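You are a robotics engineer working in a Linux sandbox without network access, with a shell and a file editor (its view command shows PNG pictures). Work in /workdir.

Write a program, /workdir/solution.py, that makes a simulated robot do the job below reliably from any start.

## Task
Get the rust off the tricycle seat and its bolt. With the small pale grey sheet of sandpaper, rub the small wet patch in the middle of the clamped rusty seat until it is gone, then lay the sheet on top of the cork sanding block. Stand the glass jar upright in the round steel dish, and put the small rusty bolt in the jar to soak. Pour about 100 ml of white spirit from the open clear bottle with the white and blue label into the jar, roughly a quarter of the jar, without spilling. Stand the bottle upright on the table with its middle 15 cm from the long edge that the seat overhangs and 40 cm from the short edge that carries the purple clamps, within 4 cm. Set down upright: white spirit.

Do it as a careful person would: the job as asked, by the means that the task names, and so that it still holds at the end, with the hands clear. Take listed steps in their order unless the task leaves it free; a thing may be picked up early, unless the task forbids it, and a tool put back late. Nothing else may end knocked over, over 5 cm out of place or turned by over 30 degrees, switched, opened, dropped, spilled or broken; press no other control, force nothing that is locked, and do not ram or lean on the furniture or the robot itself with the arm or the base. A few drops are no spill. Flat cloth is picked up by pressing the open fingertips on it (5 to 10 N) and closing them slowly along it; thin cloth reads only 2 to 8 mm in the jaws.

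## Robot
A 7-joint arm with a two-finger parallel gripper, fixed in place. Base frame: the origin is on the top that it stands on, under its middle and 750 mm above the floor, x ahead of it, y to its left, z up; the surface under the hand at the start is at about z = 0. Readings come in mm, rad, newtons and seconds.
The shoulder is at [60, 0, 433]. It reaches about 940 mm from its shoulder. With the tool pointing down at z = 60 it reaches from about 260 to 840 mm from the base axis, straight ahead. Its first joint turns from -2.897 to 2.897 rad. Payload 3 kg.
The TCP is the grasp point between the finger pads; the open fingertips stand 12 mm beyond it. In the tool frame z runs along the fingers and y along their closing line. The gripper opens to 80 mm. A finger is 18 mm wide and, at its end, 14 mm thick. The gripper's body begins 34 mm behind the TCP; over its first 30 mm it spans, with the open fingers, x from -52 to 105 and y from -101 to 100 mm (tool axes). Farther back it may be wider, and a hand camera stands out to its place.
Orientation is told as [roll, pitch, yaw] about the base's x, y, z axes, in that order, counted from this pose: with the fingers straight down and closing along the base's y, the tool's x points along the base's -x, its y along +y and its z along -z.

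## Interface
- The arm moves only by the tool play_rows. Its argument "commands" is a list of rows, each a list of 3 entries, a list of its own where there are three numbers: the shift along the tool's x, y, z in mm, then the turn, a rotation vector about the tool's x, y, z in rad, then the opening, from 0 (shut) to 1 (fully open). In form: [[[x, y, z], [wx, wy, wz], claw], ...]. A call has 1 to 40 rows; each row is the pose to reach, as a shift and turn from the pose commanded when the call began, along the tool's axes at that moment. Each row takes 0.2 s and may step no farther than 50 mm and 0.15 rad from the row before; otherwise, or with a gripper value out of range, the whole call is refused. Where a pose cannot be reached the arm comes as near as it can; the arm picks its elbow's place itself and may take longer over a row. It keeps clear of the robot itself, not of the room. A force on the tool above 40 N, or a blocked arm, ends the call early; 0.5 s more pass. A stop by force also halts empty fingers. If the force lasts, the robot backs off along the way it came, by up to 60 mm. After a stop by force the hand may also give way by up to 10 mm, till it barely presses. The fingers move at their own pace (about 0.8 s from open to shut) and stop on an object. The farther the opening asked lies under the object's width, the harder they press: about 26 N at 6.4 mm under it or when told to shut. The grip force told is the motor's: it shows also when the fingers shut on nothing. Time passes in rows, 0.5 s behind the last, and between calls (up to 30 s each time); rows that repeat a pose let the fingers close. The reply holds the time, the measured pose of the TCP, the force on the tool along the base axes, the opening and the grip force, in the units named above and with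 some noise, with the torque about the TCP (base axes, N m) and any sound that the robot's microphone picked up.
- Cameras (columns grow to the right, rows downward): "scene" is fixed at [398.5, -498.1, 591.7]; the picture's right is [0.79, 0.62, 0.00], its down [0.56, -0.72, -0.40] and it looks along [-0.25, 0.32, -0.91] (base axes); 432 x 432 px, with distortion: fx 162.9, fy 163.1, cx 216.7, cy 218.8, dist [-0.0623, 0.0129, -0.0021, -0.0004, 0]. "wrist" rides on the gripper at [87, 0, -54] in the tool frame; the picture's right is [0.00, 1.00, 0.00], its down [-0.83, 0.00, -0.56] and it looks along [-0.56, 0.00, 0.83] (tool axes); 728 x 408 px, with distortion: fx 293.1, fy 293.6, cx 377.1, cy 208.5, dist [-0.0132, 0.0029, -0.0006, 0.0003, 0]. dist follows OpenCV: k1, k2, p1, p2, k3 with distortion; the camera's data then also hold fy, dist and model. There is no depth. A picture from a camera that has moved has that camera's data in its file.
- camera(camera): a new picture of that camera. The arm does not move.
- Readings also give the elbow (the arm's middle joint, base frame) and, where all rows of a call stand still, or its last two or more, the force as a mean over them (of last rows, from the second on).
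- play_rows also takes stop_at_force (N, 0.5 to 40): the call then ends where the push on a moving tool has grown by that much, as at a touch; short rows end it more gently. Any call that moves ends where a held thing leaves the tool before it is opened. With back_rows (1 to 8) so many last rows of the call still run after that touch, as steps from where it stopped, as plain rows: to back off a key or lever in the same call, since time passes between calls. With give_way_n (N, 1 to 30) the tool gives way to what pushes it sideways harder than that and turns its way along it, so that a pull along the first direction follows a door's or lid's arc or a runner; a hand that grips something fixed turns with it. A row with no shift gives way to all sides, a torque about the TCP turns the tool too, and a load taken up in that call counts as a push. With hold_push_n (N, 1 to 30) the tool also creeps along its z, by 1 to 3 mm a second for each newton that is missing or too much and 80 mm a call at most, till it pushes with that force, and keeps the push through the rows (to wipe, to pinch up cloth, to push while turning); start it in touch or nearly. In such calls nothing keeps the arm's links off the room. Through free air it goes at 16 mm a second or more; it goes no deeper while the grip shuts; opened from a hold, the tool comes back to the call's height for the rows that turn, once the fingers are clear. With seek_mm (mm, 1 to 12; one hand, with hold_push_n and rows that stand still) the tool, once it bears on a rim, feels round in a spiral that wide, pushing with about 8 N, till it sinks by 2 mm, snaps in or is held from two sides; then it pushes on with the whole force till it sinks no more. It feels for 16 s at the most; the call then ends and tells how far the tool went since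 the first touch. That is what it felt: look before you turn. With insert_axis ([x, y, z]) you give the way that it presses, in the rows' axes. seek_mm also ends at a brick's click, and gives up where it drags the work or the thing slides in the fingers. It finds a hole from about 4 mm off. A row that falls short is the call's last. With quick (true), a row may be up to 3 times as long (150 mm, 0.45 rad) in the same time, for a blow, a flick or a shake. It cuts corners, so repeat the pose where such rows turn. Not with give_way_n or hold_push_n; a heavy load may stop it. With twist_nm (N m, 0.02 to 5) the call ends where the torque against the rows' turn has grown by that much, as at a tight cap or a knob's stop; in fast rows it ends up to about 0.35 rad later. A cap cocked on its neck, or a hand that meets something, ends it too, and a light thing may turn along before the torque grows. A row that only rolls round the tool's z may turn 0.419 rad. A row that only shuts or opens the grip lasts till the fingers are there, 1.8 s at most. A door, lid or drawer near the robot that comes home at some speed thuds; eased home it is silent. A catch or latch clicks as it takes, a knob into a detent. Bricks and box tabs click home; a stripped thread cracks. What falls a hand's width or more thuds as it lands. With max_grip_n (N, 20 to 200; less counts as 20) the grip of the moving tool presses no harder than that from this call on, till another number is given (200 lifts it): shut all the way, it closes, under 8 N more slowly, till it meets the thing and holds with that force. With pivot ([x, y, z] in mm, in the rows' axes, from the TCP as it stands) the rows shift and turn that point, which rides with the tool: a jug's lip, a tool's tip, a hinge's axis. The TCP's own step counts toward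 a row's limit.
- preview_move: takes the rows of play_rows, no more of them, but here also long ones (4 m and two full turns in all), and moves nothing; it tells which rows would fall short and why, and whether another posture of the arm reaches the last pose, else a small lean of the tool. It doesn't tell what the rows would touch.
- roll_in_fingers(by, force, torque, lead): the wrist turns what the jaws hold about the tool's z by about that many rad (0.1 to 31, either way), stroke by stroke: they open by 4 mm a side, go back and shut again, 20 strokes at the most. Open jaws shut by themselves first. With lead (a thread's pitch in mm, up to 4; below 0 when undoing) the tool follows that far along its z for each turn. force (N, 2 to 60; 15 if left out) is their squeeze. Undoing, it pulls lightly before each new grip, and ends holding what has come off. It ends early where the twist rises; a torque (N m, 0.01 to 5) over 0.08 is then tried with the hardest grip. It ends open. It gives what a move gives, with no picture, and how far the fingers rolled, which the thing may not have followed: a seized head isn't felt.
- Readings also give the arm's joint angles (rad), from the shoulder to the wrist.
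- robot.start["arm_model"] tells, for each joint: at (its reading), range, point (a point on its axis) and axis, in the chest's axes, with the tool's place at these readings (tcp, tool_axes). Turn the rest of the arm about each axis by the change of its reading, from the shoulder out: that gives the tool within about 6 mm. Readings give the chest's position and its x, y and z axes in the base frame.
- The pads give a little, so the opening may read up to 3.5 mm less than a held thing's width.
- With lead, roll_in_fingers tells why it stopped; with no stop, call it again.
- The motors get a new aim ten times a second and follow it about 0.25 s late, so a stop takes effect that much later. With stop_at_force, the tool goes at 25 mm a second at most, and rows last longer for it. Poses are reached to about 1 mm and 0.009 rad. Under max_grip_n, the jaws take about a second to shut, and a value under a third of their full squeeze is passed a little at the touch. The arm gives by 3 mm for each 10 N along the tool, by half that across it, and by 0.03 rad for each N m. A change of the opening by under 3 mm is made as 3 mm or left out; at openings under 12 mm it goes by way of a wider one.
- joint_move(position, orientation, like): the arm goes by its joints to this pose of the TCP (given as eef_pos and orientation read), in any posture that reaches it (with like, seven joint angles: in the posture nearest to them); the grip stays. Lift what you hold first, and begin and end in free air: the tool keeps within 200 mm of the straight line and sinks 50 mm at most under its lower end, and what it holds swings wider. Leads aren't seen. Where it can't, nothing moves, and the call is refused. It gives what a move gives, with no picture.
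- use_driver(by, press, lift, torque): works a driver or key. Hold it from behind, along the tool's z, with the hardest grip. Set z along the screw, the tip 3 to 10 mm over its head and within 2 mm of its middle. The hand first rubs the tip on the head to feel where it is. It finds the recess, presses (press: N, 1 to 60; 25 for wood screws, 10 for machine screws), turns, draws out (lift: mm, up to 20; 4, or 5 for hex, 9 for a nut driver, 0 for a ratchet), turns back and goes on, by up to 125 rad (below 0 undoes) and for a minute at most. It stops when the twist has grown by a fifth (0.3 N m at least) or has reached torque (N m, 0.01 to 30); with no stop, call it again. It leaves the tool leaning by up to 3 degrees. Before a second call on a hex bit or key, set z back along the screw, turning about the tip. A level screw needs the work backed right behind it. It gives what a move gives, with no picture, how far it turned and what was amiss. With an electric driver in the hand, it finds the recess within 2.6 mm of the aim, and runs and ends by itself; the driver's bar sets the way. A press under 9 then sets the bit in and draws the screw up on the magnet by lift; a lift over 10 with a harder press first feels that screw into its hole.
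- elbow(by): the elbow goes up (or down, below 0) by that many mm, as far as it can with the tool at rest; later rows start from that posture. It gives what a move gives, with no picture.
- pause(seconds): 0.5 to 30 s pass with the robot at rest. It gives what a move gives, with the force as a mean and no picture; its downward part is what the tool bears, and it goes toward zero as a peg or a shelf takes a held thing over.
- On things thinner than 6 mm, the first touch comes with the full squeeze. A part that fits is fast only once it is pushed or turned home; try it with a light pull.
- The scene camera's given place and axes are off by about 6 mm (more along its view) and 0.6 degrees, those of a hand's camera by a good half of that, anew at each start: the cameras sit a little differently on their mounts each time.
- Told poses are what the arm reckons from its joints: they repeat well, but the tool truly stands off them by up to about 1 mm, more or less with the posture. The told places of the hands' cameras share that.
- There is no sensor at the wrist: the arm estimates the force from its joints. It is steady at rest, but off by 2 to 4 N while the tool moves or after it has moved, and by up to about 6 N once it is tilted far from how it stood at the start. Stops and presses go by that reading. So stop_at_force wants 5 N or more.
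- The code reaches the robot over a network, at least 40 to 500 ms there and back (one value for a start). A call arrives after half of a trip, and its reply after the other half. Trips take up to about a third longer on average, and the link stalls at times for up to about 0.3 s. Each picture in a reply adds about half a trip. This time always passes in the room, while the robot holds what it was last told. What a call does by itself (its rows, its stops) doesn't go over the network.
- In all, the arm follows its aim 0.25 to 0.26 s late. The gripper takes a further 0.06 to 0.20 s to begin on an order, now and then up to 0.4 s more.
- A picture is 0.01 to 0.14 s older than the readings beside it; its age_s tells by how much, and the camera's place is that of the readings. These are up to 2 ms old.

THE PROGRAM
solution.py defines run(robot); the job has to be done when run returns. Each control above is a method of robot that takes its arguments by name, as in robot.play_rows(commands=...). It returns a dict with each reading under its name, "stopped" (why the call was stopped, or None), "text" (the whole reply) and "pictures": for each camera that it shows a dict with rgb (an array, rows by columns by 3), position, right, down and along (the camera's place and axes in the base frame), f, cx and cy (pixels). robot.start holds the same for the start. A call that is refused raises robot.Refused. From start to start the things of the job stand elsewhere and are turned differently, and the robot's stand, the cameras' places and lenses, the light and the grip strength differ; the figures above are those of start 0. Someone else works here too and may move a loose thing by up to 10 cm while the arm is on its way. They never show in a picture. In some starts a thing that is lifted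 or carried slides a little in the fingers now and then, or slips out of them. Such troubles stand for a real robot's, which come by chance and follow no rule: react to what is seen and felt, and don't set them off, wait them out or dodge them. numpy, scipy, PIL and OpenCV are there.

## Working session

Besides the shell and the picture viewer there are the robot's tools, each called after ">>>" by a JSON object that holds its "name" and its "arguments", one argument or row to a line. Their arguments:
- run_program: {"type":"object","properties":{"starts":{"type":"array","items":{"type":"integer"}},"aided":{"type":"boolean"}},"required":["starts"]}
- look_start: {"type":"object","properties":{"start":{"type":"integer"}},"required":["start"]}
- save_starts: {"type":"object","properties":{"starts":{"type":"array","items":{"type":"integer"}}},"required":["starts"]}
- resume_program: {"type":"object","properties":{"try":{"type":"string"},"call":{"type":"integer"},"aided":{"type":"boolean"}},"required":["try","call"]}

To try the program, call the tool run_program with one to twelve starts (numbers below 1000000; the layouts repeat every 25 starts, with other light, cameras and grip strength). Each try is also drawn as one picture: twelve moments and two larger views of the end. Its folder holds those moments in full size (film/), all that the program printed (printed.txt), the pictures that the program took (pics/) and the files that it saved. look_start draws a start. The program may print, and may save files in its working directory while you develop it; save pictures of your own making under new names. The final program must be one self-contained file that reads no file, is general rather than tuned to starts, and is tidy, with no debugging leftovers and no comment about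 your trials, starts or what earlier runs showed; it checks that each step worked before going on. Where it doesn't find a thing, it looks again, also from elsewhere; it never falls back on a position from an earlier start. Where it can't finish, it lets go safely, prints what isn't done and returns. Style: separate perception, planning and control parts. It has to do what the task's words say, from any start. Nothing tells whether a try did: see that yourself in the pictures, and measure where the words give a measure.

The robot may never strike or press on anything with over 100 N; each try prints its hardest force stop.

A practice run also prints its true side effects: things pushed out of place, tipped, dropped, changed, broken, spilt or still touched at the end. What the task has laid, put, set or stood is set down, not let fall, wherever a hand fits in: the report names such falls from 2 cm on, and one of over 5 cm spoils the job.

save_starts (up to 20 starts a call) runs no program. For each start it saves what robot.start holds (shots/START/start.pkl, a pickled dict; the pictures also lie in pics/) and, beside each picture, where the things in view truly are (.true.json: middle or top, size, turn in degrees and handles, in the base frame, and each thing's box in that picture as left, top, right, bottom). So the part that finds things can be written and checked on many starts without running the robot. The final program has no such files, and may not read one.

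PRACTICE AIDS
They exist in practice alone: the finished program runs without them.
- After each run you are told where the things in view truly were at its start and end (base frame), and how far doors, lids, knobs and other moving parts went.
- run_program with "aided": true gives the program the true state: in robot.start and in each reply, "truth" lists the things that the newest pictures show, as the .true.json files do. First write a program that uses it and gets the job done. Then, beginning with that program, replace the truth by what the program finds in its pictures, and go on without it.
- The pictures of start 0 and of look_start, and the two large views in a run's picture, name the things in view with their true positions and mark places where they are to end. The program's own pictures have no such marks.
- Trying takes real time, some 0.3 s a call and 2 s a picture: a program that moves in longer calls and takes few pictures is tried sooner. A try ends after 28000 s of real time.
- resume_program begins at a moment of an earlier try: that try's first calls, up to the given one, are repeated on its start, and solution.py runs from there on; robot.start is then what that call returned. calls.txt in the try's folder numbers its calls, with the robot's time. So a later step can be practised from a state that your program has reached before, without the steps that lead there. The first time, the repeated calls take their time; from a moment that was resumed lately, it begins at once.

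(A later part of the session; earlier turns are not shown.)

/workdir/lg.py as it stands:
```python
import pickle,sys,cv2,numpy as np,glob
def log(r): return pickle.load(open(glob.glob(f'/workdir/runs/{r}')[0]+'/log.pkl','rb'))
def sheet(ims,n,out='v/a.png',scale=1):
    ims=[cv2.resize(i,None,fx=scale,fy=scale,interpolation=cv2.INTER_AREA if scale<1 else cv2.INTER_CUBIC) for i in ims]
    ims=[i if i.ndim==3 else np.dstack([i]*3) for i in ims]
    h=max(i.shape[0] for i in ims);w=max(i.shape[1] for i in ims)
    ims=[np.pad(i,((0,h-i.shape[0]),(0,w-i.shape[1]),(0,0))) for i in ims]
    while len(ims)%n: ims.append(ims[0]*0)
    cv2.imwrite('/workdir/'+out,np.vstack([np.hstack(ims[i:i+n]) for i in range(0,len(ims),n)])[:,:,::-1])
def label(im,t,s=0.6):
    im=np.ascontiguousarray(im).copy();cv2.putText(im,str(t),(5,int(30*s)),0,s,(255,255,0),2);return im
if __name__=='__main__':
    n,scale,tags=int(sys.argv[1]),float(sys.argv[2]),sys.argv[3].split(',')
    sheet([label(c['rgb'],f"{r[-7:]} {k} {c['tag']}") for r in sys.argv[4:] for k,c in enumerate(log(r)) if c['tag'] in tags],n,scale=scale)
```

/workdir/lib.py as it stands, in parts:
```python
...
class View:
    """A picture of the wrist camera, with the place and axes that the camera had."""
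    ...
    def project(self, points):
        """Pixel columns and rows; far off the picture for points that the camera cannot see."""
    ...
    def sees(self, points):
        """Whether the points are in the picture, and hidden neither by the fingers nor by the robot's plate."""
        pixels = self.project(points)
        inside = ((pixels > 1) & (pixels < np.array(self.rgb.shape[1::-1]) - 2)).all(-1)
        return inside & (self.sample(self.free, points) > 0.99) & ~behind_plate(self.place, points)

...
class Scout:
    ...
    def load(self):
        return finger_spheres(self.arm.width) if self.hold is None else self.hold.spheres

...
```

```bash
cd /workdir; cat src/q_routes.py; cat src/r_arm.py
```

```text
CAMERA_PLACE, CAMERA_PITCH = np.array([87.0, 0.0, -54.0]), 34.2 * DEG


def outward(place):
    return float(bearing(place[:2] - ARM_TRUNK.place))


def within_reach(place, nearest=350.0, farthest=680.0):
    radius = np.clip(apart(place, ARM_TRUNK.place), nearest, farthest)
    return at_height(ARM_TRUNK.place, place[2]) + heading(outward(place)) * radius


def aimed(tool_pose, target, up, aside):
    """The pose, shifted level till the target shows by these angles off the middle of the picture."""
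    axes = axes_of(tool_pose)
    eye = tool_pose[:3] + axes @ CAMERA_PLACE
    ray = axes @ [np.sin(up - CAMERA_PITCH), np.tan(aside), np.cos(up - CAMERA_PITCH)]
    return shifted(tool_pose, target - eye - ray * (target[2] - eye[2]) / ray[2])


def panorama(place):
    """Ways to turn the upright hand about itself, high over a place."""
    place = within_reach(at_height(place, 420))
    arcs = [np.array([pose(place, outward(place) + turn * DEG) for turn in range(first, last + 1, 40)])
            for first, last in ((-100, 180), (-80, 160), (-40, 120))]
    return [[Stage(np.array([arc, arc[::-1]]), [], np.full(2, 0.5 * k), heights=(0,))] for k, arc in enumerate(arcs)]


def stereo_look(target, yaw, heights, solids):
    """Ways to two poses side by side that look at a target from above, about along a yaw."""
    routes, costs = [], []
    for (rank, height), turn in itertools.product(enumerate(heights), np.array([0, -30, 30]) * DEG):
        place = within_reach(at_height(target - heading(yaw + turn) * height / 2, height))
        middle = pose(place, bearing(target - place))
        step = axes_of(middle)[:, 1] * height * 0.075
        routes.append([shifted(middle, -step), shifted(middle, step)])
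        costs.append(0.3 * rank + abs(turn))
    return [[Stage(np.array(routes), solids, np.array(costs), heights=(0, 400))]]


def near_look(target, distance, elevations, solids, load, used=(), up=0.0):
    """Ways to see a target an angle up from the picture's middle, best from a new side with nothing in between."""
    ways = []
    for rank, elevation in enumerate(np.array(elevations) * DEG):
        routes, costs = [], []
        for yaw in around(12):
            sight = distance * (UP * np.sin(elevation) - heading(yaw) * np.cos(elevation))
            angles = pose(np.zeros(3), yaw, np.pi / 2 - elevation - CAMERA_PITCH + up)
            routes.append([shifted(angles, target + sight - axes_of(angles) @ CAMERA_PLACE)])
            line = target + np.linspace(0.15, 1, 12)[:, None] * sight
            gap = min(solid.distance(line).min() for solid in [*solids, STAND_PLATE] if solid.distance(target) > 1)
            costs.append(0.3 * rank + np.clip(1 - gap / 35, 0, 1.5) + sum(abs(wrap(yaw - old)) < 1 for old in used))
        ways.append([Stage(np.array(routes), solids, np.array(costs), load)])
    return ways


class Hold:
    """A way to hold a thing. Its routes go by a pose with a good view and a near one to that of the grasp."""

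    NAME, OPENING, RELEASE_OPENING, WIDTHS = None, FULL_OPENING, FULL_OPENING, (0.0, 0.0)
    RISE, LIFT, LOWERING = 25.0, 50.0, 30.0
    CARRY = dict(margin=15)
    PACE = {}
    UPRIGHT = False

    def __init__(self, lean=0.0):
        self.lean = lean

    @property
    def cost(self):
        return abs(self.lean)

    @property
    def spheres(self):
        return finger_spheres(self.WIDTHS[1])

    @property
    def bulk(self):
        """Points round what is held, in tool axes."""
        directions = np.vstack([np.eye(3), -np.eye(3)])
        return (self.spheres[:, None, :3] + (self.spheres[:, None, 3:] + 5) * directions).reshape(-1, 3)

    def at(self, foot, yaw):
        """The tool's pose while the thing rests on the point foot."""
        raise NotImplementedError

    def with_point_on(self, point, spot, yaw):
        angles = pose(np.zeros(3), yaw, self.lean)
        return shifted(angles, spot - axes_of(angles) @ point)

    def grasps(self, thing):
        return [self.at(thing.place, yaw) for yaw in around(24)]

    def way_in(self, grasp):
        near = raised(grasp, self.RISE)
        return [shifted(near, -75 * axes_of(grasp)[:, 2]), near]

    def way_down(self, down):
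        return self.way_in(raised(down, self.LOWERING - self.RISE))

    def take(self, thing, solids):
        routes = [[*self.way_in(grasp), grasp, raised(grasp, self.LIFT)] for grasp in self.grasps(thing)]
        return Stage(np.array(routes), solids, self.cost, finger_spheres(self.OPENING), margin=15, touched=[thing])

    def put(self, foot, solids, yaws=around(24), costs=0.0, touched=()):
        downs = [self.at(foot, yaw) for yaw in yaws]
        routes = [[*self.way_down(down), down, *self.way_in(down)[::-1]] for down in downs]
        return Stage(np.array(routes), solids, costs, self.spheres, touched=list(touched), release=2,
                     load_after=finger_spheres(self.RELEASE_OPENING), **self.CARRY)


class SheetHold(Hold):
    """The sheet pinched into a fold; the fingers lean about their closing line, askew to the sheet's length."""

    NAME, WIDTHS = "sheet", (1.0, 9.0)
    LIFT, LOWERING, CIRCLE, STROKE = 60.0, 35.0, 10.0, 54.0

    def __init__(self, lean=0.0, skew=0.0):
        super().__init__(lean)
        self.skew = skew
        self.OPENING = self.RELEASE_OPENING = 50.0 if abs(skew) < 20 * DEG else 36.0

    @classmethod
    def all(cls):
        holds = [cls(lean * DEG, skew * DEG) for lean in (0, 20, -20, -35, -50) for skew in (0, -25, 25, -45, 45)]
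        return sorted(holds, key=lambda hold: hold.cost)

    @property
    def cost(self):
        return abs(self.lean) + 1.5 * abs(self.skew)

    def at(self, foot, yaw):
        return self.with_point_on(np.array([FINGER_HALF_WIDTH * np.sign(self.lean), 0, TIP]), foot, yaw)

    def yaws(self, thing):
        return thing.yaw + self.skew + np.array([-1, 1]) * np.pi / 2

    def grasps(self, thing):
        return [self.at(thing.place, yaw) for yaw in self.yaws(thing)]

    @property
    def bulk(self):
        return np.array(list(itertools.product((-25, 25), (-30, 30), (0, 42))), float)

    def wipe(self, spot, solids):
        """Down on a spot, round it, and off it along the fold; at the end of the reach, a little short of it."""
        away, routes, costs = outward(spot), [], []
        for yaw, short, side in itertools.product(away + around(12), (0, 10, 20), (1, -1)):
            if side * np.cos(yaw - away) < 0.3:
                touch = self.at(spot - heading(away) * short, yaw)
                end = shifted(touch, heading(yaw) * side * self.STROKE)
                routes.append([raised(touch, 60), touch, shifted(touch, heading(away) * self.CIRCLE), end, raised(end, 60)])
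                costs.append(short / 12)
        return Stage(np.array(routes), solids, np.array(costs), self.spheres, margin=10)

    def circles(self, touch):
        """Twice round a pose, from it and back to it."""
        angles = np.linspace(0, 4 * np.pi, 60)
        radii = self.CIRCLE * np.minimum(np.minimum(angles, angles[::-1]) / 2, 1)
        return np.array([shifted(touch, offset) for offset in heading(angles) * radii[:, None]])

    def lay(self, block, solids):
        turns = np.array([0, -20, 20, -40, 40]) * DEG
        return self.put(at_height(block.place, block.top), solids, (self.yaws(block) + turns[:, None]).ravel(),
                        2 * np.repeat(np.abs(turns), 2), [block])


class JarHold(Hold):
    """The jar held by the wall of its neck, to one side of the fingers."""

    NAME, OPENING, RELEASE_OPENING, WIDTHS = "jar", 36.0, 30.0, (2.0, 12.0)
    RISE, LIFT, LOWERING = 30.0, 25.0, DISH_HEIGHT + 8
    CARRY = dict(heights=(0, 220, 360), margin=8, may_jump=False)
    PACE = dict(step=25, turn=0.1)
    UPRIGHT = True
    GRIP_RADIUS, GRIP_HEIGHT = 36.5, 96.0

    def __init__(self, lean, side):
        super().__init__(lean)
        self.side = side

    @classmethod
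    def all(cls):
        return [cls(lean * DEG, side) for lean in (0, -25, 25, -40) for side in (1, -1)]

    @property
    def spheres(self):
        tool = self.at(np.zeros(3), 0.0)
        ring = cylinder(JAR_RADIUS, (0, 35, 70, JAR_HEIGHT))
        return np.c_[(ring - tool[:3]) @ axes_of(tool), np.zeros(len(ring))]

    def at(self, foot, yaw):
        wall = foot + heading(yaw + self.side * np.pi / 2) * self.GRIP_RADIUS
        return pose(wall + UP * self.GRIP_HEIGHT, yaw, self.lean)

    def way_down(self, down):
        rim = down[:3] - self.at(UP * (DISH_FLOOR - DISH_HEIGHT), down[3])[:3]
        return [aimed(raised(down, self.LOWERING), rim, 12 * DEG, self.side * 20 * DEG), raised(down, self.LOWERING)]

    @staticmethod
    def spot(dish, bolt):
        """In the dish, off its middle only to leave the hand room by the robot's own stand and by the bolt."""
        def merit(spot):
            return (min(STAND_PLATE.distance(spot), JAR_RADIUS + 20) + 0.3 * min(apart(spot, ARM_TRUNK.place), 260)
                    + 0.4 * min(apart(spot, bolt.place), 150) - 0.2 * apart(spot, dish.place))
        spots = [dish.place + heading(angle) * radius for radius in (0, 6, 12, 16) for angle in around(12)]
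        return at_height(max(spots, key=merit), DISH_FLOOR)


class BoltHold(Hold):
    """The bolt held by the top of its shank, or across its middle if it lies."""

    NAME, OPENING, RELEASE_OPENING, WIDTHS = "bolt", 30.0, 18.0, (2.0, 13.0)

    @classmethod
    def all(cls):
        return [cls(lean * DEG) for lean in (0, -15, 15, -28, 28, -35, 35, -45, -55)]

    def at(self, foot, yaw):
        return self.with_point_on(np.array([4.0 * np.sign(self.lean), 0, TIP - 9]), foot + UP * BOLT_HEIGHT, yaw)

    def grasps(self, thing):
        if thing.top == BOLT_HEIGHT:
            return super().grasps(thing)
        edge = np.array([FINGER_HALF_WIDTH * np.sign(self.lean), 0, TIP])
        return [self.with_point_on(edge, thing.place + UP, thing.yaw + turn + skew * DEG)
                for turn in around(2) for skew in (0, -25, 25)]

    def drop(self, jar, solids):
        """As deep into the jar as the gripper's body allows."""
        palm = 34 * np.cos(self.lean) - 24 * np.sin(abs(self.lean))
        foot = at_height(jar.place, jar.top - min(palm - 4, 25) - self.at(np.zeros(3), 0.0)[2])
        routes = [[*self.way_in(raised(down, 45)), down, raised(down, 45), raised(down, 120)]
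                  for down in (self.at(foot, yaw) for yaw in around(12))]
        return Stage(np.array(routes), solids, 2 * self.cost, self.spheres, margin=15, touched=[jar])


class BottleHold(Hold):
    """The bottle in a level grip round its body, with the camera on top."""

    NAME, WIDTHS = "bottle", (55.0, 78.0)
    LIFT, LOWERING = 15.0, 30.0
    CARRY = dict(heights=(135, 230, 360), margin=15, may_jump=False)
    PACE = dict(step=20, turn=0.06)
    UPRIGHT = True
    APPROACH, OVER_MOUTH = 70.0, BOTTLE_HEIGHT + 42

    def __init__(self, height=100.0):
        super().__init__()
        self.height = height
        self.bottle = BottlePose(np.array([LABEL_TOP - height, 0, 6.0]), np.array([1.0, 0, 0]))

    @classmethod
    def all(cls):
        return [cls(100.0), cls(120.0)]

    @property
    def cost(self):
        return (self.height - 100) / 40

    @property
    def spheres(self):
        heights = np.arange(30.0, BOTTLE_HEIGHT, 20.0)
        body = np.c_[self.bottle.at(heights[:, None]), bottle_radius(heights)]
        foot = self.bottle.wall(np.zeros(12), np.full(12, BOTTLE_RADIUS), around(12), UP)
        return np.vstack([body, np.c_[foot, np.zeros(12)], super().spheres])

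    def at(self, foot, yaw):
        angles = pose(np.zeros(3), yaw, np.pi / 2 + np.arcsin(self.bottle.axis[2]), np.pi)
        return shifted(angles, foot - axes_of(angles) @ self.bottle.at(0))

    def way_in(self, grasp):
        near = shifted(grasp, -heading(grasp[3]) * self.APPROACH)
        return [raised(near, self.OVER_MOUTH - near[2]), near]

    def way_down(self, down):
        return [raised(down, self.LOWERING + 5), raised(down, self.LOWERING)]

    def pour(self, jar, solids):
        paths = [PourPath(self, jar, yaw, side, solids) for yaw in around(36) for side in (1, -1)]
        tipping = np.array([path.at(PourPath.TILTS[::3]) for path in paths])
        costs = [(path.heights[-3] - jar.top - 20) / 50 for path in paths]
        routes = np.concatenate([tipping, tipping[:, -2::-1]], 1)
        return Stage(routes, solids + [jar], costs, self.spheres, (0, 230, 360), 10, False)


class PourPath:
    """Poses that tip the bottle to one side with its lip over the jar, as low as there is room for."""

    TILTS = np.arange(0, 106, 5) * DEG
    LIP_SHORT_OF_MIDDLE = 7.0
    GAP = 13.0

    def __init__(self, hold, jar, yaw, side, solids):
        self.yaw, self.side = yaw, side
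        self.lip = hold.bottle.at(BOTTLE_HEIGHT) + [0, side * BOTTLE_NECK, 0]
        self.aim = at_height(jar.place, 0) - heading(yaw - side * np.pi / 2) * self.LIP_SHORT_OF_MIDDLE
        spheres = np.vstack([Planner.HAND, hold.spheres])
        radii = spheres[:, 3]
        self.heights = np.zeros(len(self.TILTS))
        poses = self.at(self.TILTS)
        centres = poses[:, None, :3] + spheres[:, :3] @ axes_of(poses).transpose(0, 2, 1)
        needed = radii - centres[..., 2]
        for solid in [solid for solid in solids if solid.top <= jar.top] + [jar, STAND_PLATE]:
            beside = np.maximum(solid.distance(centres * [1, 1, 0]) - self.GAP, 0)
            over = solid.top + np.sqrt(np.maximum(radii ** 2 - beside ** 2, 0)) - centres[..., 2]
            needed = np.where(beside <= radii, np.maximum(needed, over), needed)
        lowest = np.maximum.accumulate(needed.max(1)[::-1])[::-1] + self.GAP
        self.heights = np.maximum(lowest, np.interp(self.TILTS, [10 * DEG, 40 * DEG], [lowest[0], 0]))

    def at(self, tilts):
        tilts = np.atleast_1d(tilts)
        poses = np.array([pose(self.aim + UP * np.interp(tilt, self.TILTS, self.heights),
                               self.yaw, np.pi / 2, np.pi + self.side * tilt) for tilt in tilts])
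        poses[:, :3] -= axes_of(poses) @ self.lip
        return poses

    def between(self, first, last):
        return self.at(np.linspace(first, last, int(abs(last - first) / (5 * DEG)) + 2))
class Arm:
    """Drives the robot through poses and keeps its newest readings."""

    FIRM_GRIP = 12.0

    def __init__(self, robot):
        self.robot = robot
        self.reading = robot.start
        self.angles = np.array([robot.start["orientation"][2], 0.0, 0.0])
        self.opening = FULL_OPENING

    @property
    def place(self):
        return np.array(self.reading["eef_pos"], float)

    @property
    def axes(self):
        return Rotation.from_euler("xyz", self.reading["orientation"]).as_matrix() @ TOOL_DOWN

    @property
    def pose(self):
        return np.r_[self.place, self.angles]

    @property
    def joints(self):
        return np.array(self.reading["joint angles"], float)

    @property
    def width(self):
        return self.reading["gripper_width"]

    def rows(self, poses, openings=None, **options):
        """One row for each pose. Returns why the call was stopped, or None."""
        poses = np.atleast_2d(poses)
        openings = np.broadcast_to(self.opening if openings is None else openings, len(poses))
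        place, axes = self.place, self.axes
        commands = [[(axes.T @ (row[:3] - place)).tolist(), rotvec(axes.T @ turned).tolist(),
                     float(opening / FULL_OPENING)]
                    for row, turned, opening in zip(poses, axes_of(poses), openings)]
        self.reading = self.robot.play_rows(commands=commands, **options)
        self.opening = openings[-1]
        passed = np.vstack([np.r_[place, self.angles], poses])[::-1]
        self.angles = passed[np.linalg.norm(rotvec(self.axes.T @ axes_of(passed)), axis=1).argmin(), 3:]
        return self.reading["stopped"]

    def follow(self, waypoints, step=40.0, turn=0.12, **options):
        """Goes through the waypoints by at most step mm and turn rad a row, starting and ending softly."""
        path = np.vstack([self.pose, waypoints])
        change = np.diff(path, axis=0)
        time = np.r_[0, np.cumsum(np.maximum(np.linalg.norm(change[:, :3], axis=1) / step,
                                             np.abs(change[:, 3:]).sum(1) / turn) + 1e-6)]
        count = int(np.ceil(time[-1])) + 1
        paces = np.r_[0.5, np.ones(count - 2), 0.5]
        moments = np.cumsum(paces) / paces.sum() * time[-1]
        poses = np.array([np.interp(moments, time, column) for column in path.T]).T
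        for part in np.array_split(poses, (count + 39) // 40):
            stopped = self.rows(part, **options)
            if stopped:
                return stopped
            if np.linalg.norm(self.place - part[-1, :3]) > 12 and "hold_push_n" not in options:
                raise FellShort("the arm fell short")
        return None

    def move(self, *waypoints, **pace):
        stopped = self.follow(np.vstack(waypoints), **pace)
        if stopped:
            raise Trouble(f"a move was stopped: {stopped}")

    def jump(self, tool_pose, posture):
        with warnings.catch_warnings(action="ignore"):
            orientation = Rotation.from_matrix(axes_of(tool_pose) @ TOOL_DOWN).as_euler("xyz")
        self.reading = self.robot.joint_move(position=tool_pose[:3].tolist(), orientation=orientation.tolist(),
                                             like=posture.tolist())
        self.angles = tool_pose[3:]

    def enter(self, plan, **pace):
        """Brings the tool to the first pose of the plan's route."""
        self.move(plan.transit, **pace)
        if plan.entry is not None:
            self.jump(plan.route[0], plan.entry)
            plan.route = plan.route[1:]
            self.move(plan.route[0], **pace)

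    def feel(self, tool_pose, step=3.0, force=6.0):
        """Goes gently toward a pose; returns how far from it something was met, or None."""
        for _ in range(2):
            if not self.follow(tool_pose, step, stop_at_force=force):
                return None
            short = float(np.linalg.norm(self.place - tool_pose[:3]))
            if short < 14:
                break
        return short

    def touch(self, down, early=25.0):
        """Comes down till what is held, or the fingers, rest on something about at a pose."""
        short = self.feel(raised(down, -8), force=5.0)
        if short is None or short > early + 8:
            raise Trouble("the hand did not come to rest where it should")

    def press(self, poses, force, openings=None):
        """Rows under a steady push straight down."""
        stopped = self.rows(poses, openings, hold_push_n=force, insert_axis=(self.axes.T @ -UP).tolist())
        if stopped:
            raise Trouble(f"pressing was stopped: {stopped}")

    def rub(self, poses, force):
        """Follows level poses at the height where the push holds the tool."""
        for part in np.array_split(poses, (len(poses) + 39) // 40):
            self.press(raised(part, self.place[2] - part[0, 2]), force)

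    def grip(self, opening):
        self.rows(self.pose, opening)

    def shut(self):
        """Shuts the fingers in one stroke, which gives their full squeeze."""
        for _ in range(2):
            self.rows([self.pose] * 2, 0.0)
            if self.reading["grip_force"] > self.FIRM_GRIP:
                return
            self.grip(min(self.width + 10, FULL_OPENING))
        raise Trouble("the fingers do not squeeze")

    def raise_elbow(self):
        self.reading = self.robot.elbow(by=120.0)

    def pause(self, seconds):
        self.reading = self.robot.pause(seconds=seconds)

    def picture(self):
        return self.robot.camera(camera="wrist")["pictures"]["wrist"]
```

```bash
cd /workdir; cat lv.py devrun.py; sed -n 60,130p src/e_room.py
```

```text
"""lv.py run cols scale indices... : montage of logged wrist pictures"""
import sys,pickle,glob,numpy as np
from lg import sheet,label
run=glob.glob(f'/workdir/runs/{sys.argv[1]}*')[0];ims=[]
for k in sys.argv[4:]:
    c=pickle.load(open(f'{run}/log/{int(k):03d}.pkl','rb'));ims.append(label(c['rgb'],f"{k} {c['tag'][-30:]} w{c['width']}"))
sheet(ims,int(sys.argv[2]),scale=float(sys.argv[3]))
"""Development wrapper: runs lib.Job with logging."""
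import sys,os,time,pickle,traceback;sys.path.insert(0,'/workdir')
import lib
from lib import *
from dev2 import world,kin_of,say
np.set_printoptions(precision=1,suppress=True,linewidth=200)
S=int(os.getcwd().split('start')[-1]) if 'start' in os.getcwd() else 0
OUT=None
def note(*a):
    global OUT
    OUT=OUT or open('dev.txt','w');print(*a,file=OUT,flush=True)
def caller():
    return '/'.join(f.name for f in traceback.extract_stack()[:-2] if f.filename.endswith('lib.py') and f.name not in('run','attempt','view','<lambda>'))
def instrument(job):
    W,yaw,th,fx=world(S);B=Rotation.from_rotvec(UP*yaw).as_matrix();b=lambda p:((np.asarray(p)[:3]-W(0,0,0))@B)
    arm=job.arm;count=[0];state={};os.makedirs('log',exist_ok=True)
    NAMES=dict(jar='glass jar',dish='steel parts dish',bottle='white spirit bottle',block='sanding block',sheet='sandpaper',bolt='rusty bolt')
    def picture():
        r=arm.robot.camera(camera='wrist');c=dict(r['pictures']['wrist']);c.update(tag=caller(),tcp=arm.place,axes=arm.axes,truth=r.get('truth'),width=arm.width,mount=job.scene.mount)
        state['truth']={t['name']:t for t in c['truth'] or []};pickle.dump(c,open(f'log/{count[0]:03d}.pkl','wb'));count[0]+=1
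        state['all']={**state.get('all',{}),**state['truth']};return c
    arm.picture=picture
    def err(name,thing,src='truth'):
        t=state.get(src,{}).get(NAMES[name]);return f"err {apart(t['centre'],thing.place):.1f}" if t and thing else ''
    def wrap_(obj,name,after):
        f=getattr(obj,name)
        def g(*a,**k):
            t=time.process_time()
            try: r=f(*a,**k)
            except Exception as e:
                if name=='choose' and not os.path.exists('noway.pkl'): pickle.dump((Planner(obj.kin),*a),open('noway.pkl','wb'))
                note(f"  {name} raised {e!r} in {caller()}");raise
            after(r,a,time.process_time()-t);return r
        setattr(obj,name,g)
    sc=job.scene;scores=[]
    for n,(f,e) in list(Scene.FINDERS.items()):
        def g(*a,f=f,n=n):
            r=f(*a);scores.append(round(r[1],2));return r
        Scene.FINDERS[n]=(g,e)
    def took(): r=list(scores);scores.clear();return r
    wrap_(sc,'sketch',lambda r,a,t:note('middle',b(sc.middle),took()))
    wrap_(sc,'build',lambda r,a,t:note(f'build {r} {t:.0f}s goal',b(sc.bottle_goal)[:2],'seat',b(sc.seat.place)[:2],'mount',sc.mount*[1,1,1,57,57,57],took(),[err(n,v,'all')[4:] for n,v in sc.things.items()],sc.unsure or ''))
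    wrap_(sc,'look_for',lambda r,a,t:note(f'#{count[0]-1} look {a[0]}',r and b(r.place),took(),err(a[0],r)))
    wrap_(job.scout.planner,'choose',lambda r,a,t:note(f"  plan {caller().split('/')[-2:][0]} way{r[0]} {'J' if r[1].entry is not None else ''} mark {r[1].mark:.2f} lean {r[1].route[-1][4]/DEG:.0f} {t:.0f}s") if t>8 or r[1].mark<0.3 or r[0]>0 else None)
    wrap_(job,'pick',lambda r,a,t:note(f"held {r.NAME} w {arm.width} grip {arm.reading['grip_force']} t {arm.reading['clock']}"))
    wrap_(arm,'touch',lambda r,a,t:note(f"  touch {arm.place[2]-a[0][2]:.1f} w {arm.width}"))
    wrap_(job,'find_patch',lambda r,a,t:note(f"#{count[0]-1} patch",b(r.place)[:2],np.sum(r.cells),np.round(r.contrast,2)))
    def rest(self,v,f=Patch.rest): r=f(self,v);note(f"#{count[0]-1} rest {r[0]:.2f}",b(r[1])[:2]);return r
    Patch.rest=rest
    def true_bottle():
        t=state['truth'].get(NAMES['bottle']);return t and ((np.array(t['centre'])-arm.place)@arm.axes,t['tilt'])
    wrap_(job.pouring,'gauge',lambda r,a,t:note(f"#{count[0]-1} gauge",np.round(r,2).tolist(),job.scout.hold.bottle.at(121.5),job.scout.hold.bottle.axis[1:]/DEG,f"w {arm.width} tilt {job.pouring.tilt/DEG:.1f} true",true_bottle()))
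    wrap_(job.pouring,'pour_once',lambda r,a,t:note(f"  left {job.pouring.left} head {job.pouring.head}"))
    rows=arm.rows
    def rows_(*a,**k):
        q0=arm.joints;p0=arm.pose;r=rows(*a,**k);last=np.atleast_2d(a[0])[-1]
        gap=np.linalg.norm(arm.place-last[:3]);turn=np.linalg.norm(rotvec(arm.axes.T@axes_of(last)))
        if not r and 'hold_push_n' not in k and (gap>6 or turn>0.05):
            q=q0[None]
            for p in np.atleast_2d(a[0]): q,m=job.scout.planner.kin.solve(q,p[:3],axes_of(p),5)
            note(f'  SHORT {gap:.0f} {turn:.2f}',caller(),len(np.atleast_2d(a[0])),[l[:260] for l in arm.reading['text'].split('\n') if 'row' in l],*[np.round(v,2).tolist() for v in (q0,arm.joints,q[0])])
            pickle.dump((q0,p0,a[0],arm.reading),open(f"short{arm.reading['clock']:.0f}.pkl",'wb'))
        if r and 'stop_at_force' not in k: note('  STOP',r[:120],caller(),b(arm.place))
        return r
    arm.rows=rows_
    att=job.attempt
    def attempt(*steps):
        step=steps[-1];snap(job,step.__name__);r=att(*steps);note(f"== {step.__name__} {r} t {arm.reading['clock']}");return r
    job.attempt=attempt
def snap(job,name):
    sc=job.scene
    st=dict(scene={k:getattr(sc,k) for k in vars(sc) if k not in('views','pairs','reliefs') and not callable(getattr(sc,k))},hold=job.scout.hold,angles=job.arm.angles,opening=job.arm.opening,patch=job.patch,joints=job.arm.joints,pose=job.arm.pose,clock=job.arm.reading['clock'])
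    if st['scene']['clutter'] is not None: st['scene']['clutter'].room=st['scene']['clutter'].room.astype(np.float32)
    pickle.dump(st,open(f'before_{name}.pkl','wb'))
def restore(job,folder,name):
    st=pickle.load(open(f'/workdir/runs/{folder}/before_{name}.pkl','rb'))
    vars(job.scene).update(st['scene']);job.scout.hold=st['hold'];job.arm.angles=st['angles'];job.arm.opening=st['opening'];job.patch=st['patch'];return st
def make(robot):
    if 'arm_model' not in robot.start: robot.start.update({k:v for k,v in pickle.load(open(f'/workdir/shots/{S%25}/start.pkl','rb')).items() if k=='arm_model'})
    job=Job(robot);instrument(job);return job
def run(robot):
    try: make(robot).run();import resource;note('MB',resource.getrusage(0).ru_maxrss//1024,'cpu',int(time.process_time()))
    except Exception: note(traceback.format_exc());raise
def resume(robot,folder,name):
    job=make(robot);restore(job,folder,name);steps=[s for _,s in job.steps]
    try:
        for step in steps[[s.__name__ for s in steps].index(name):]:
            if not job.attempt(job.clear_doubts,step): job.attempt(job.let_go);break
    except Exception: note(traceback.format_exc());raise
    labels, count = ndimage.label(body)
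    if not count:
        return clamps, 0.0
    cells = grid.xy[labels == 1 + np.argmax(np.bincount(labels.ravel())[1:])]
    return at_height(cells.mean(0), SEAT_TOP), len(cells) * grid.cell ** 2 / SEAT_AREA


def wet_look(view, points, cell):
    """A film of liquid veils the rust in grey, and does not darken it."""
    return greyness(view, points, cell) + 0.3 * view.sample(view.shade, points)


class Patch:
    """The greyest spot near the middle of the seat, and how much of it is still wet in later views."""

    PLAIN = 0.25

    def __init__(self, view, near):
        overhead = Overhead([view], Grid(near, 80, 1.0))
        self.grid, shape = overhead.grid, overhead.distances(PATCH_RADIUS)
        stands_out = (overhead.mean(SEAT_TOP + 1, wet_look, shape < -3)
                      - overhead.mean(SEAT_TOP + 1, wet_look, (shape > 6) & (shape < 18)))
        overhead.allowed = np.linalg.norm(self.grid.xy - near[:2], axis=2) < 40
        place, self.contrast = overhead.best(stands_out)
        look = blur(overhead.fused(SEAT_TOP + 1, wet_look)[0], 1.5)
        radii = np.linalg.norm(self.grid.xy - place[:2], axis=2)
        cells = (look > np.median(look[radii < 10]) - 0.45 * self.contrast) & (radii < 2 * PATCH_RADIUS)
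        self.cells = ndimage.binary_opening(cells, overhead.distances(5.0, rim=0) < 0) | (radii < 5)
        self.place = at_height(self.grid.xy[self.cells].mean(0), SEAT_TOP)

    def rest(self, view):
        """The share of the patch that is still wet, and the middle of that."""
        look, seen = Overhead([view], self.grid).fused(SEAT_TOP + 1, wet_look)
        ring = ndimage.binary_dilation(self.cells, iterations=15) & ~self.cells & seen
        if not ring.any():
            return 1.0, self.place
        wet = self.cells & ((blur(look, 1.5) > np.median(look[ring]) + 0.5 * self.contrast) | ~seen)
        return wet.sum() / self.cells.sum(), at_height(self.grid.xy[wet].mean(0), SEAT_TOP) if wet.any() else self.place


class Clutter:
    """Whatever else stands on the bench: the room that stereo shows to be taken, or does not show to be free."""

    CELL = 10.0
    IGNORED = 35.0
    top = 300.0

    def __init__(self, reliefs, middle, corner, known):
        self.grid = Grid(middle, 720, self.CELL)
        levels = np.arange(self.IGNORED, self.top, self.CELL)
        points = np.stack([self.grid.at(z) for z in levels], 2)
        hits, passes = np.zeros((2, *points.shape[:3]))
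        for relief in reliefs:
            under = levels - relief.heights(points)
            hits += np.abs(under) <= self.CELL
            passes += under > self.CELL
        ground = self.grid.at(0)
        bare = blur(Overhead([], self.grid, reliefs).level(0.0, 20.0), 1.0) > 0.25
        unseen = (hits + passes == 0) & (~bare & (corner.inside(ground) > 0))[..., None]
        taken = (hits > passes) | ndimage.binary_opening(unseen, np.ones((3, 3, 3)))
        for solid in known:
            taken[replace(solid, wall=np.inf).distance(ground) < 30] = False
        groups = ndimage.label(taken)[0]
        taken &= np.isin(groups, groups[..., 0]) & (np.bincount(groups.ravel()) >= 25)[groups]
        self.tops = (taken * levels).max(2)
        columns = self.tops[..., None] >= np.arange(self.IGNORED, self.top + 150, self.CELL)
        self.room = ndimage.distance_transform_edt(~columns, self.CELL) - self.CELL / 2

    def distance(self, points):
        cells = (points - np.r_[self.grid.corner, self.IGNORED]) / self.CELL
        return ndimage.map_coordinates(self.room, cells.reshape(-1, 3).T, order=1, mode="nearest").reshape(cells.shape[:-1])
```

```bash
cd /workdir; python lv.py 041_start15 2 0.9 27 29 30 31 36 41; tail -20 runs/041_start15/printed.txt | cut -c1-200; tail -40 runs/041_start15/calls.txt | cut -c1-120 | head -5
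```

```text
Trouble: the jar is not to be seen
Not done: putting the bolt in the jar; pouring the white spirit into the jar; standing the bottle at its place
90 312.2 s camera
91 315.6 s play_rows
92 317.7 s play_rows
93 319.2 s play_rows
94 320.4 s play_rows
```

View /workdir/v/a.png

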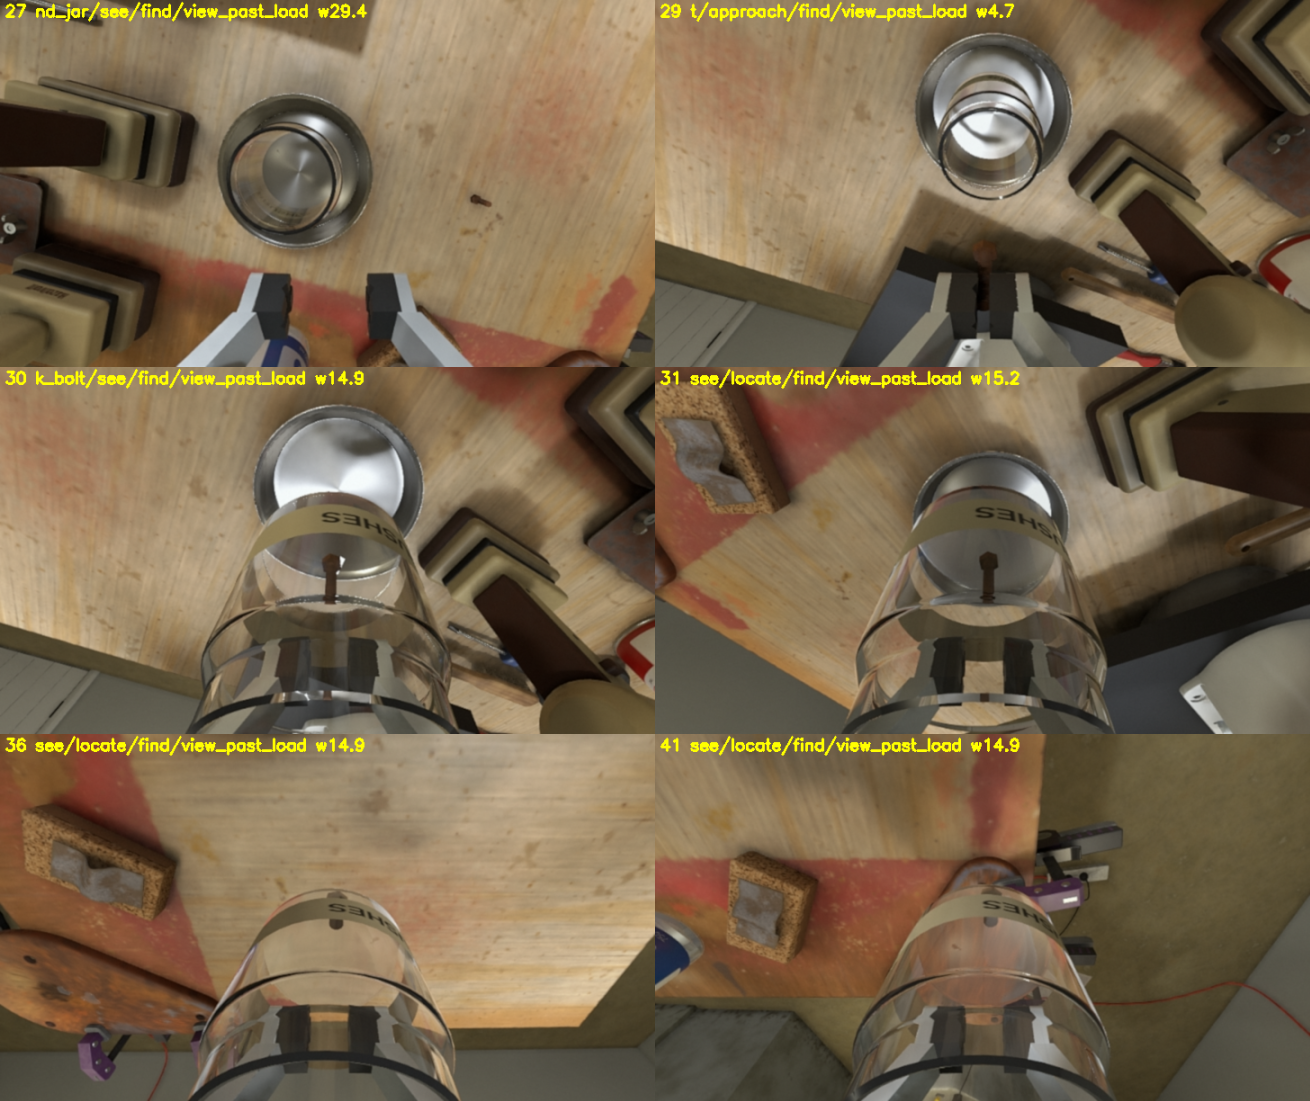

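```bash
cd /workdir
python - <<'E'
import pickle,glob,numpy as np
for f in sorted(glob.glob('/workdir/runs/041_start0/log/*.pkl')):
    c=pickle.load(open(f,'rb'));t=[t for t in c['truth'] or [] if t['name']=='glass jar']
    if t: print(f[-7:],c['tcp'].round(),t[0]['centre'],t[0].get('box'))
E
python - <<'E'
import json
for t in json.load(open('/workdir/shots/0/pics/000_scene.true.json')): print(t if isinstance(t,str) else (t['name'],t.get('centre')))
E
ls shots/0 shots/0/pics
```

```text
000.pkl [ 255. -432.  420.] [332.0, 158.0, 50.0] None
001.pkl [ 255. -432.  420.] [332.0, 158.0, 50.0] None
002.pkl [ 255. -432.  420.] [332.0, 158.0, 50.0] None
003.pkl [ 255. -432.  421.] [332.0, 158.0, 50.0] None
004.pkl [ 255. -432.  420.] [332.0, 158.0, 50.0] None
005.pkl [ 255. -432.  420.] [332.0, 158.0, 50.0] None
006.pkl [ 255. -432.  420.] [332.0, 158.0, 50.0] None
007.pkl [ 255. -431.  420.] [332.0, 158.0, 50.0] None
008.pkl [408. -63. 401.] [332.0, 158.0, 50.0] None
009.pkl [469. -72. 400.] [332.0, 158.0, 50.0] None
010.pkl [ 242. -372.  398.] [332.0, 158.0, 50.0] None
011.pkl [ 220. -318.  400.] [332.0, 158.0, 50.0] None
012.pkl [ 593. -362.  399.] [332.0, 158.0, 50.0] None
013.pkl [ 557. -411.  400.] [332.0, 158.0, 50.0] None
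014.pkl [ 300. -236.  280.] [332.0, 158.0, 50.0] None
015.pkl [ 296. -277.  280.] [332.0, 158.0, 50.0] None
016.pkl [ 389. -277.  280.] [332.0, 158.0, 50.0] None
017.pkl [ 430. -290.  280.] [332.0, 158.0, 50.0] None
018.pkl [ 530. -264.  280.] [332.0, 158.0, 50.0] None
019.pkl [ 522. -222.  281.] [332.0, 158.0, 50.0] None
020.pkl [ 279. -665.  185.] [332.0, 158.0, 50.0] None
021.pkl [ 233. -435.  198.] [332.0, 158.0, 50.0] None
022.pkl [ -41. -299.  186.] [332.0, 158.0, 50.0] None
023.pkl [ 435. -495.  198.] [332.0, 158.0, 50.0] None
024.pkl [ 196. -298.  198.] [332.0, 158.0, 50.0] None
025.pkl [ 433. -235.  198.] [332.0, 158.0, 50.0] None
026.pkl [ 295. -114.  166.] [332.0, 158.0, 50.0] None
027.pkl [ 616. -303.  200.] [332.0, 158.0, 50.0] None
028.pkl [447. -84. 198.] [332.0, 158.0, 50.0] None
029.pkl [262. 214. 166.] [332.0, 158.0, 50.0] None
030.pkl [451. 132. 198.] [332.0, 158.0, 50.0] None
time_s
things
shots/0:
pics
start.pkl

shots/0/pics:
000_scene.json
000_scene.png
000_scene.true.json
000_wrist.json
000_wrist.png
000_wrist.true.json
```

View /workdir/start0/pics/000_scene.png

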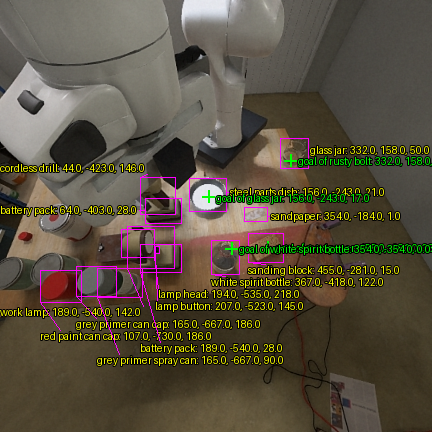

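```bash
cd /workdir; python - <<'E'
import pickle,glob,numpy as np
from lib import *
for f in sorted(glob.glob('/workdir/runs/041_start0/log/*.pkl')):
    c=pickle.load(open(f,'rb'));v=View(c,c['tcp'],c['axes'],c['width'])
    p=np.array([[332,158,100.]]);
    if v.sees(p).any(): print(f[-7:],v.project(p).round(),round(np.linalg.norm(v.place-p)))
E
python lv.py 041_start0 2 0.8 11 28 29 30
```

```text
001.pkl [[415. 355.]] 776
002.pkl [[598. 306.]] 756
010.pkl [[635. 273.]] 686
011.pkl [[605. 273.]] 649
026.pkl [[ 35. 252.]] 334
029.pkl [[568. 185.]] 163
030.pkl [[348. 310.]] 256
```

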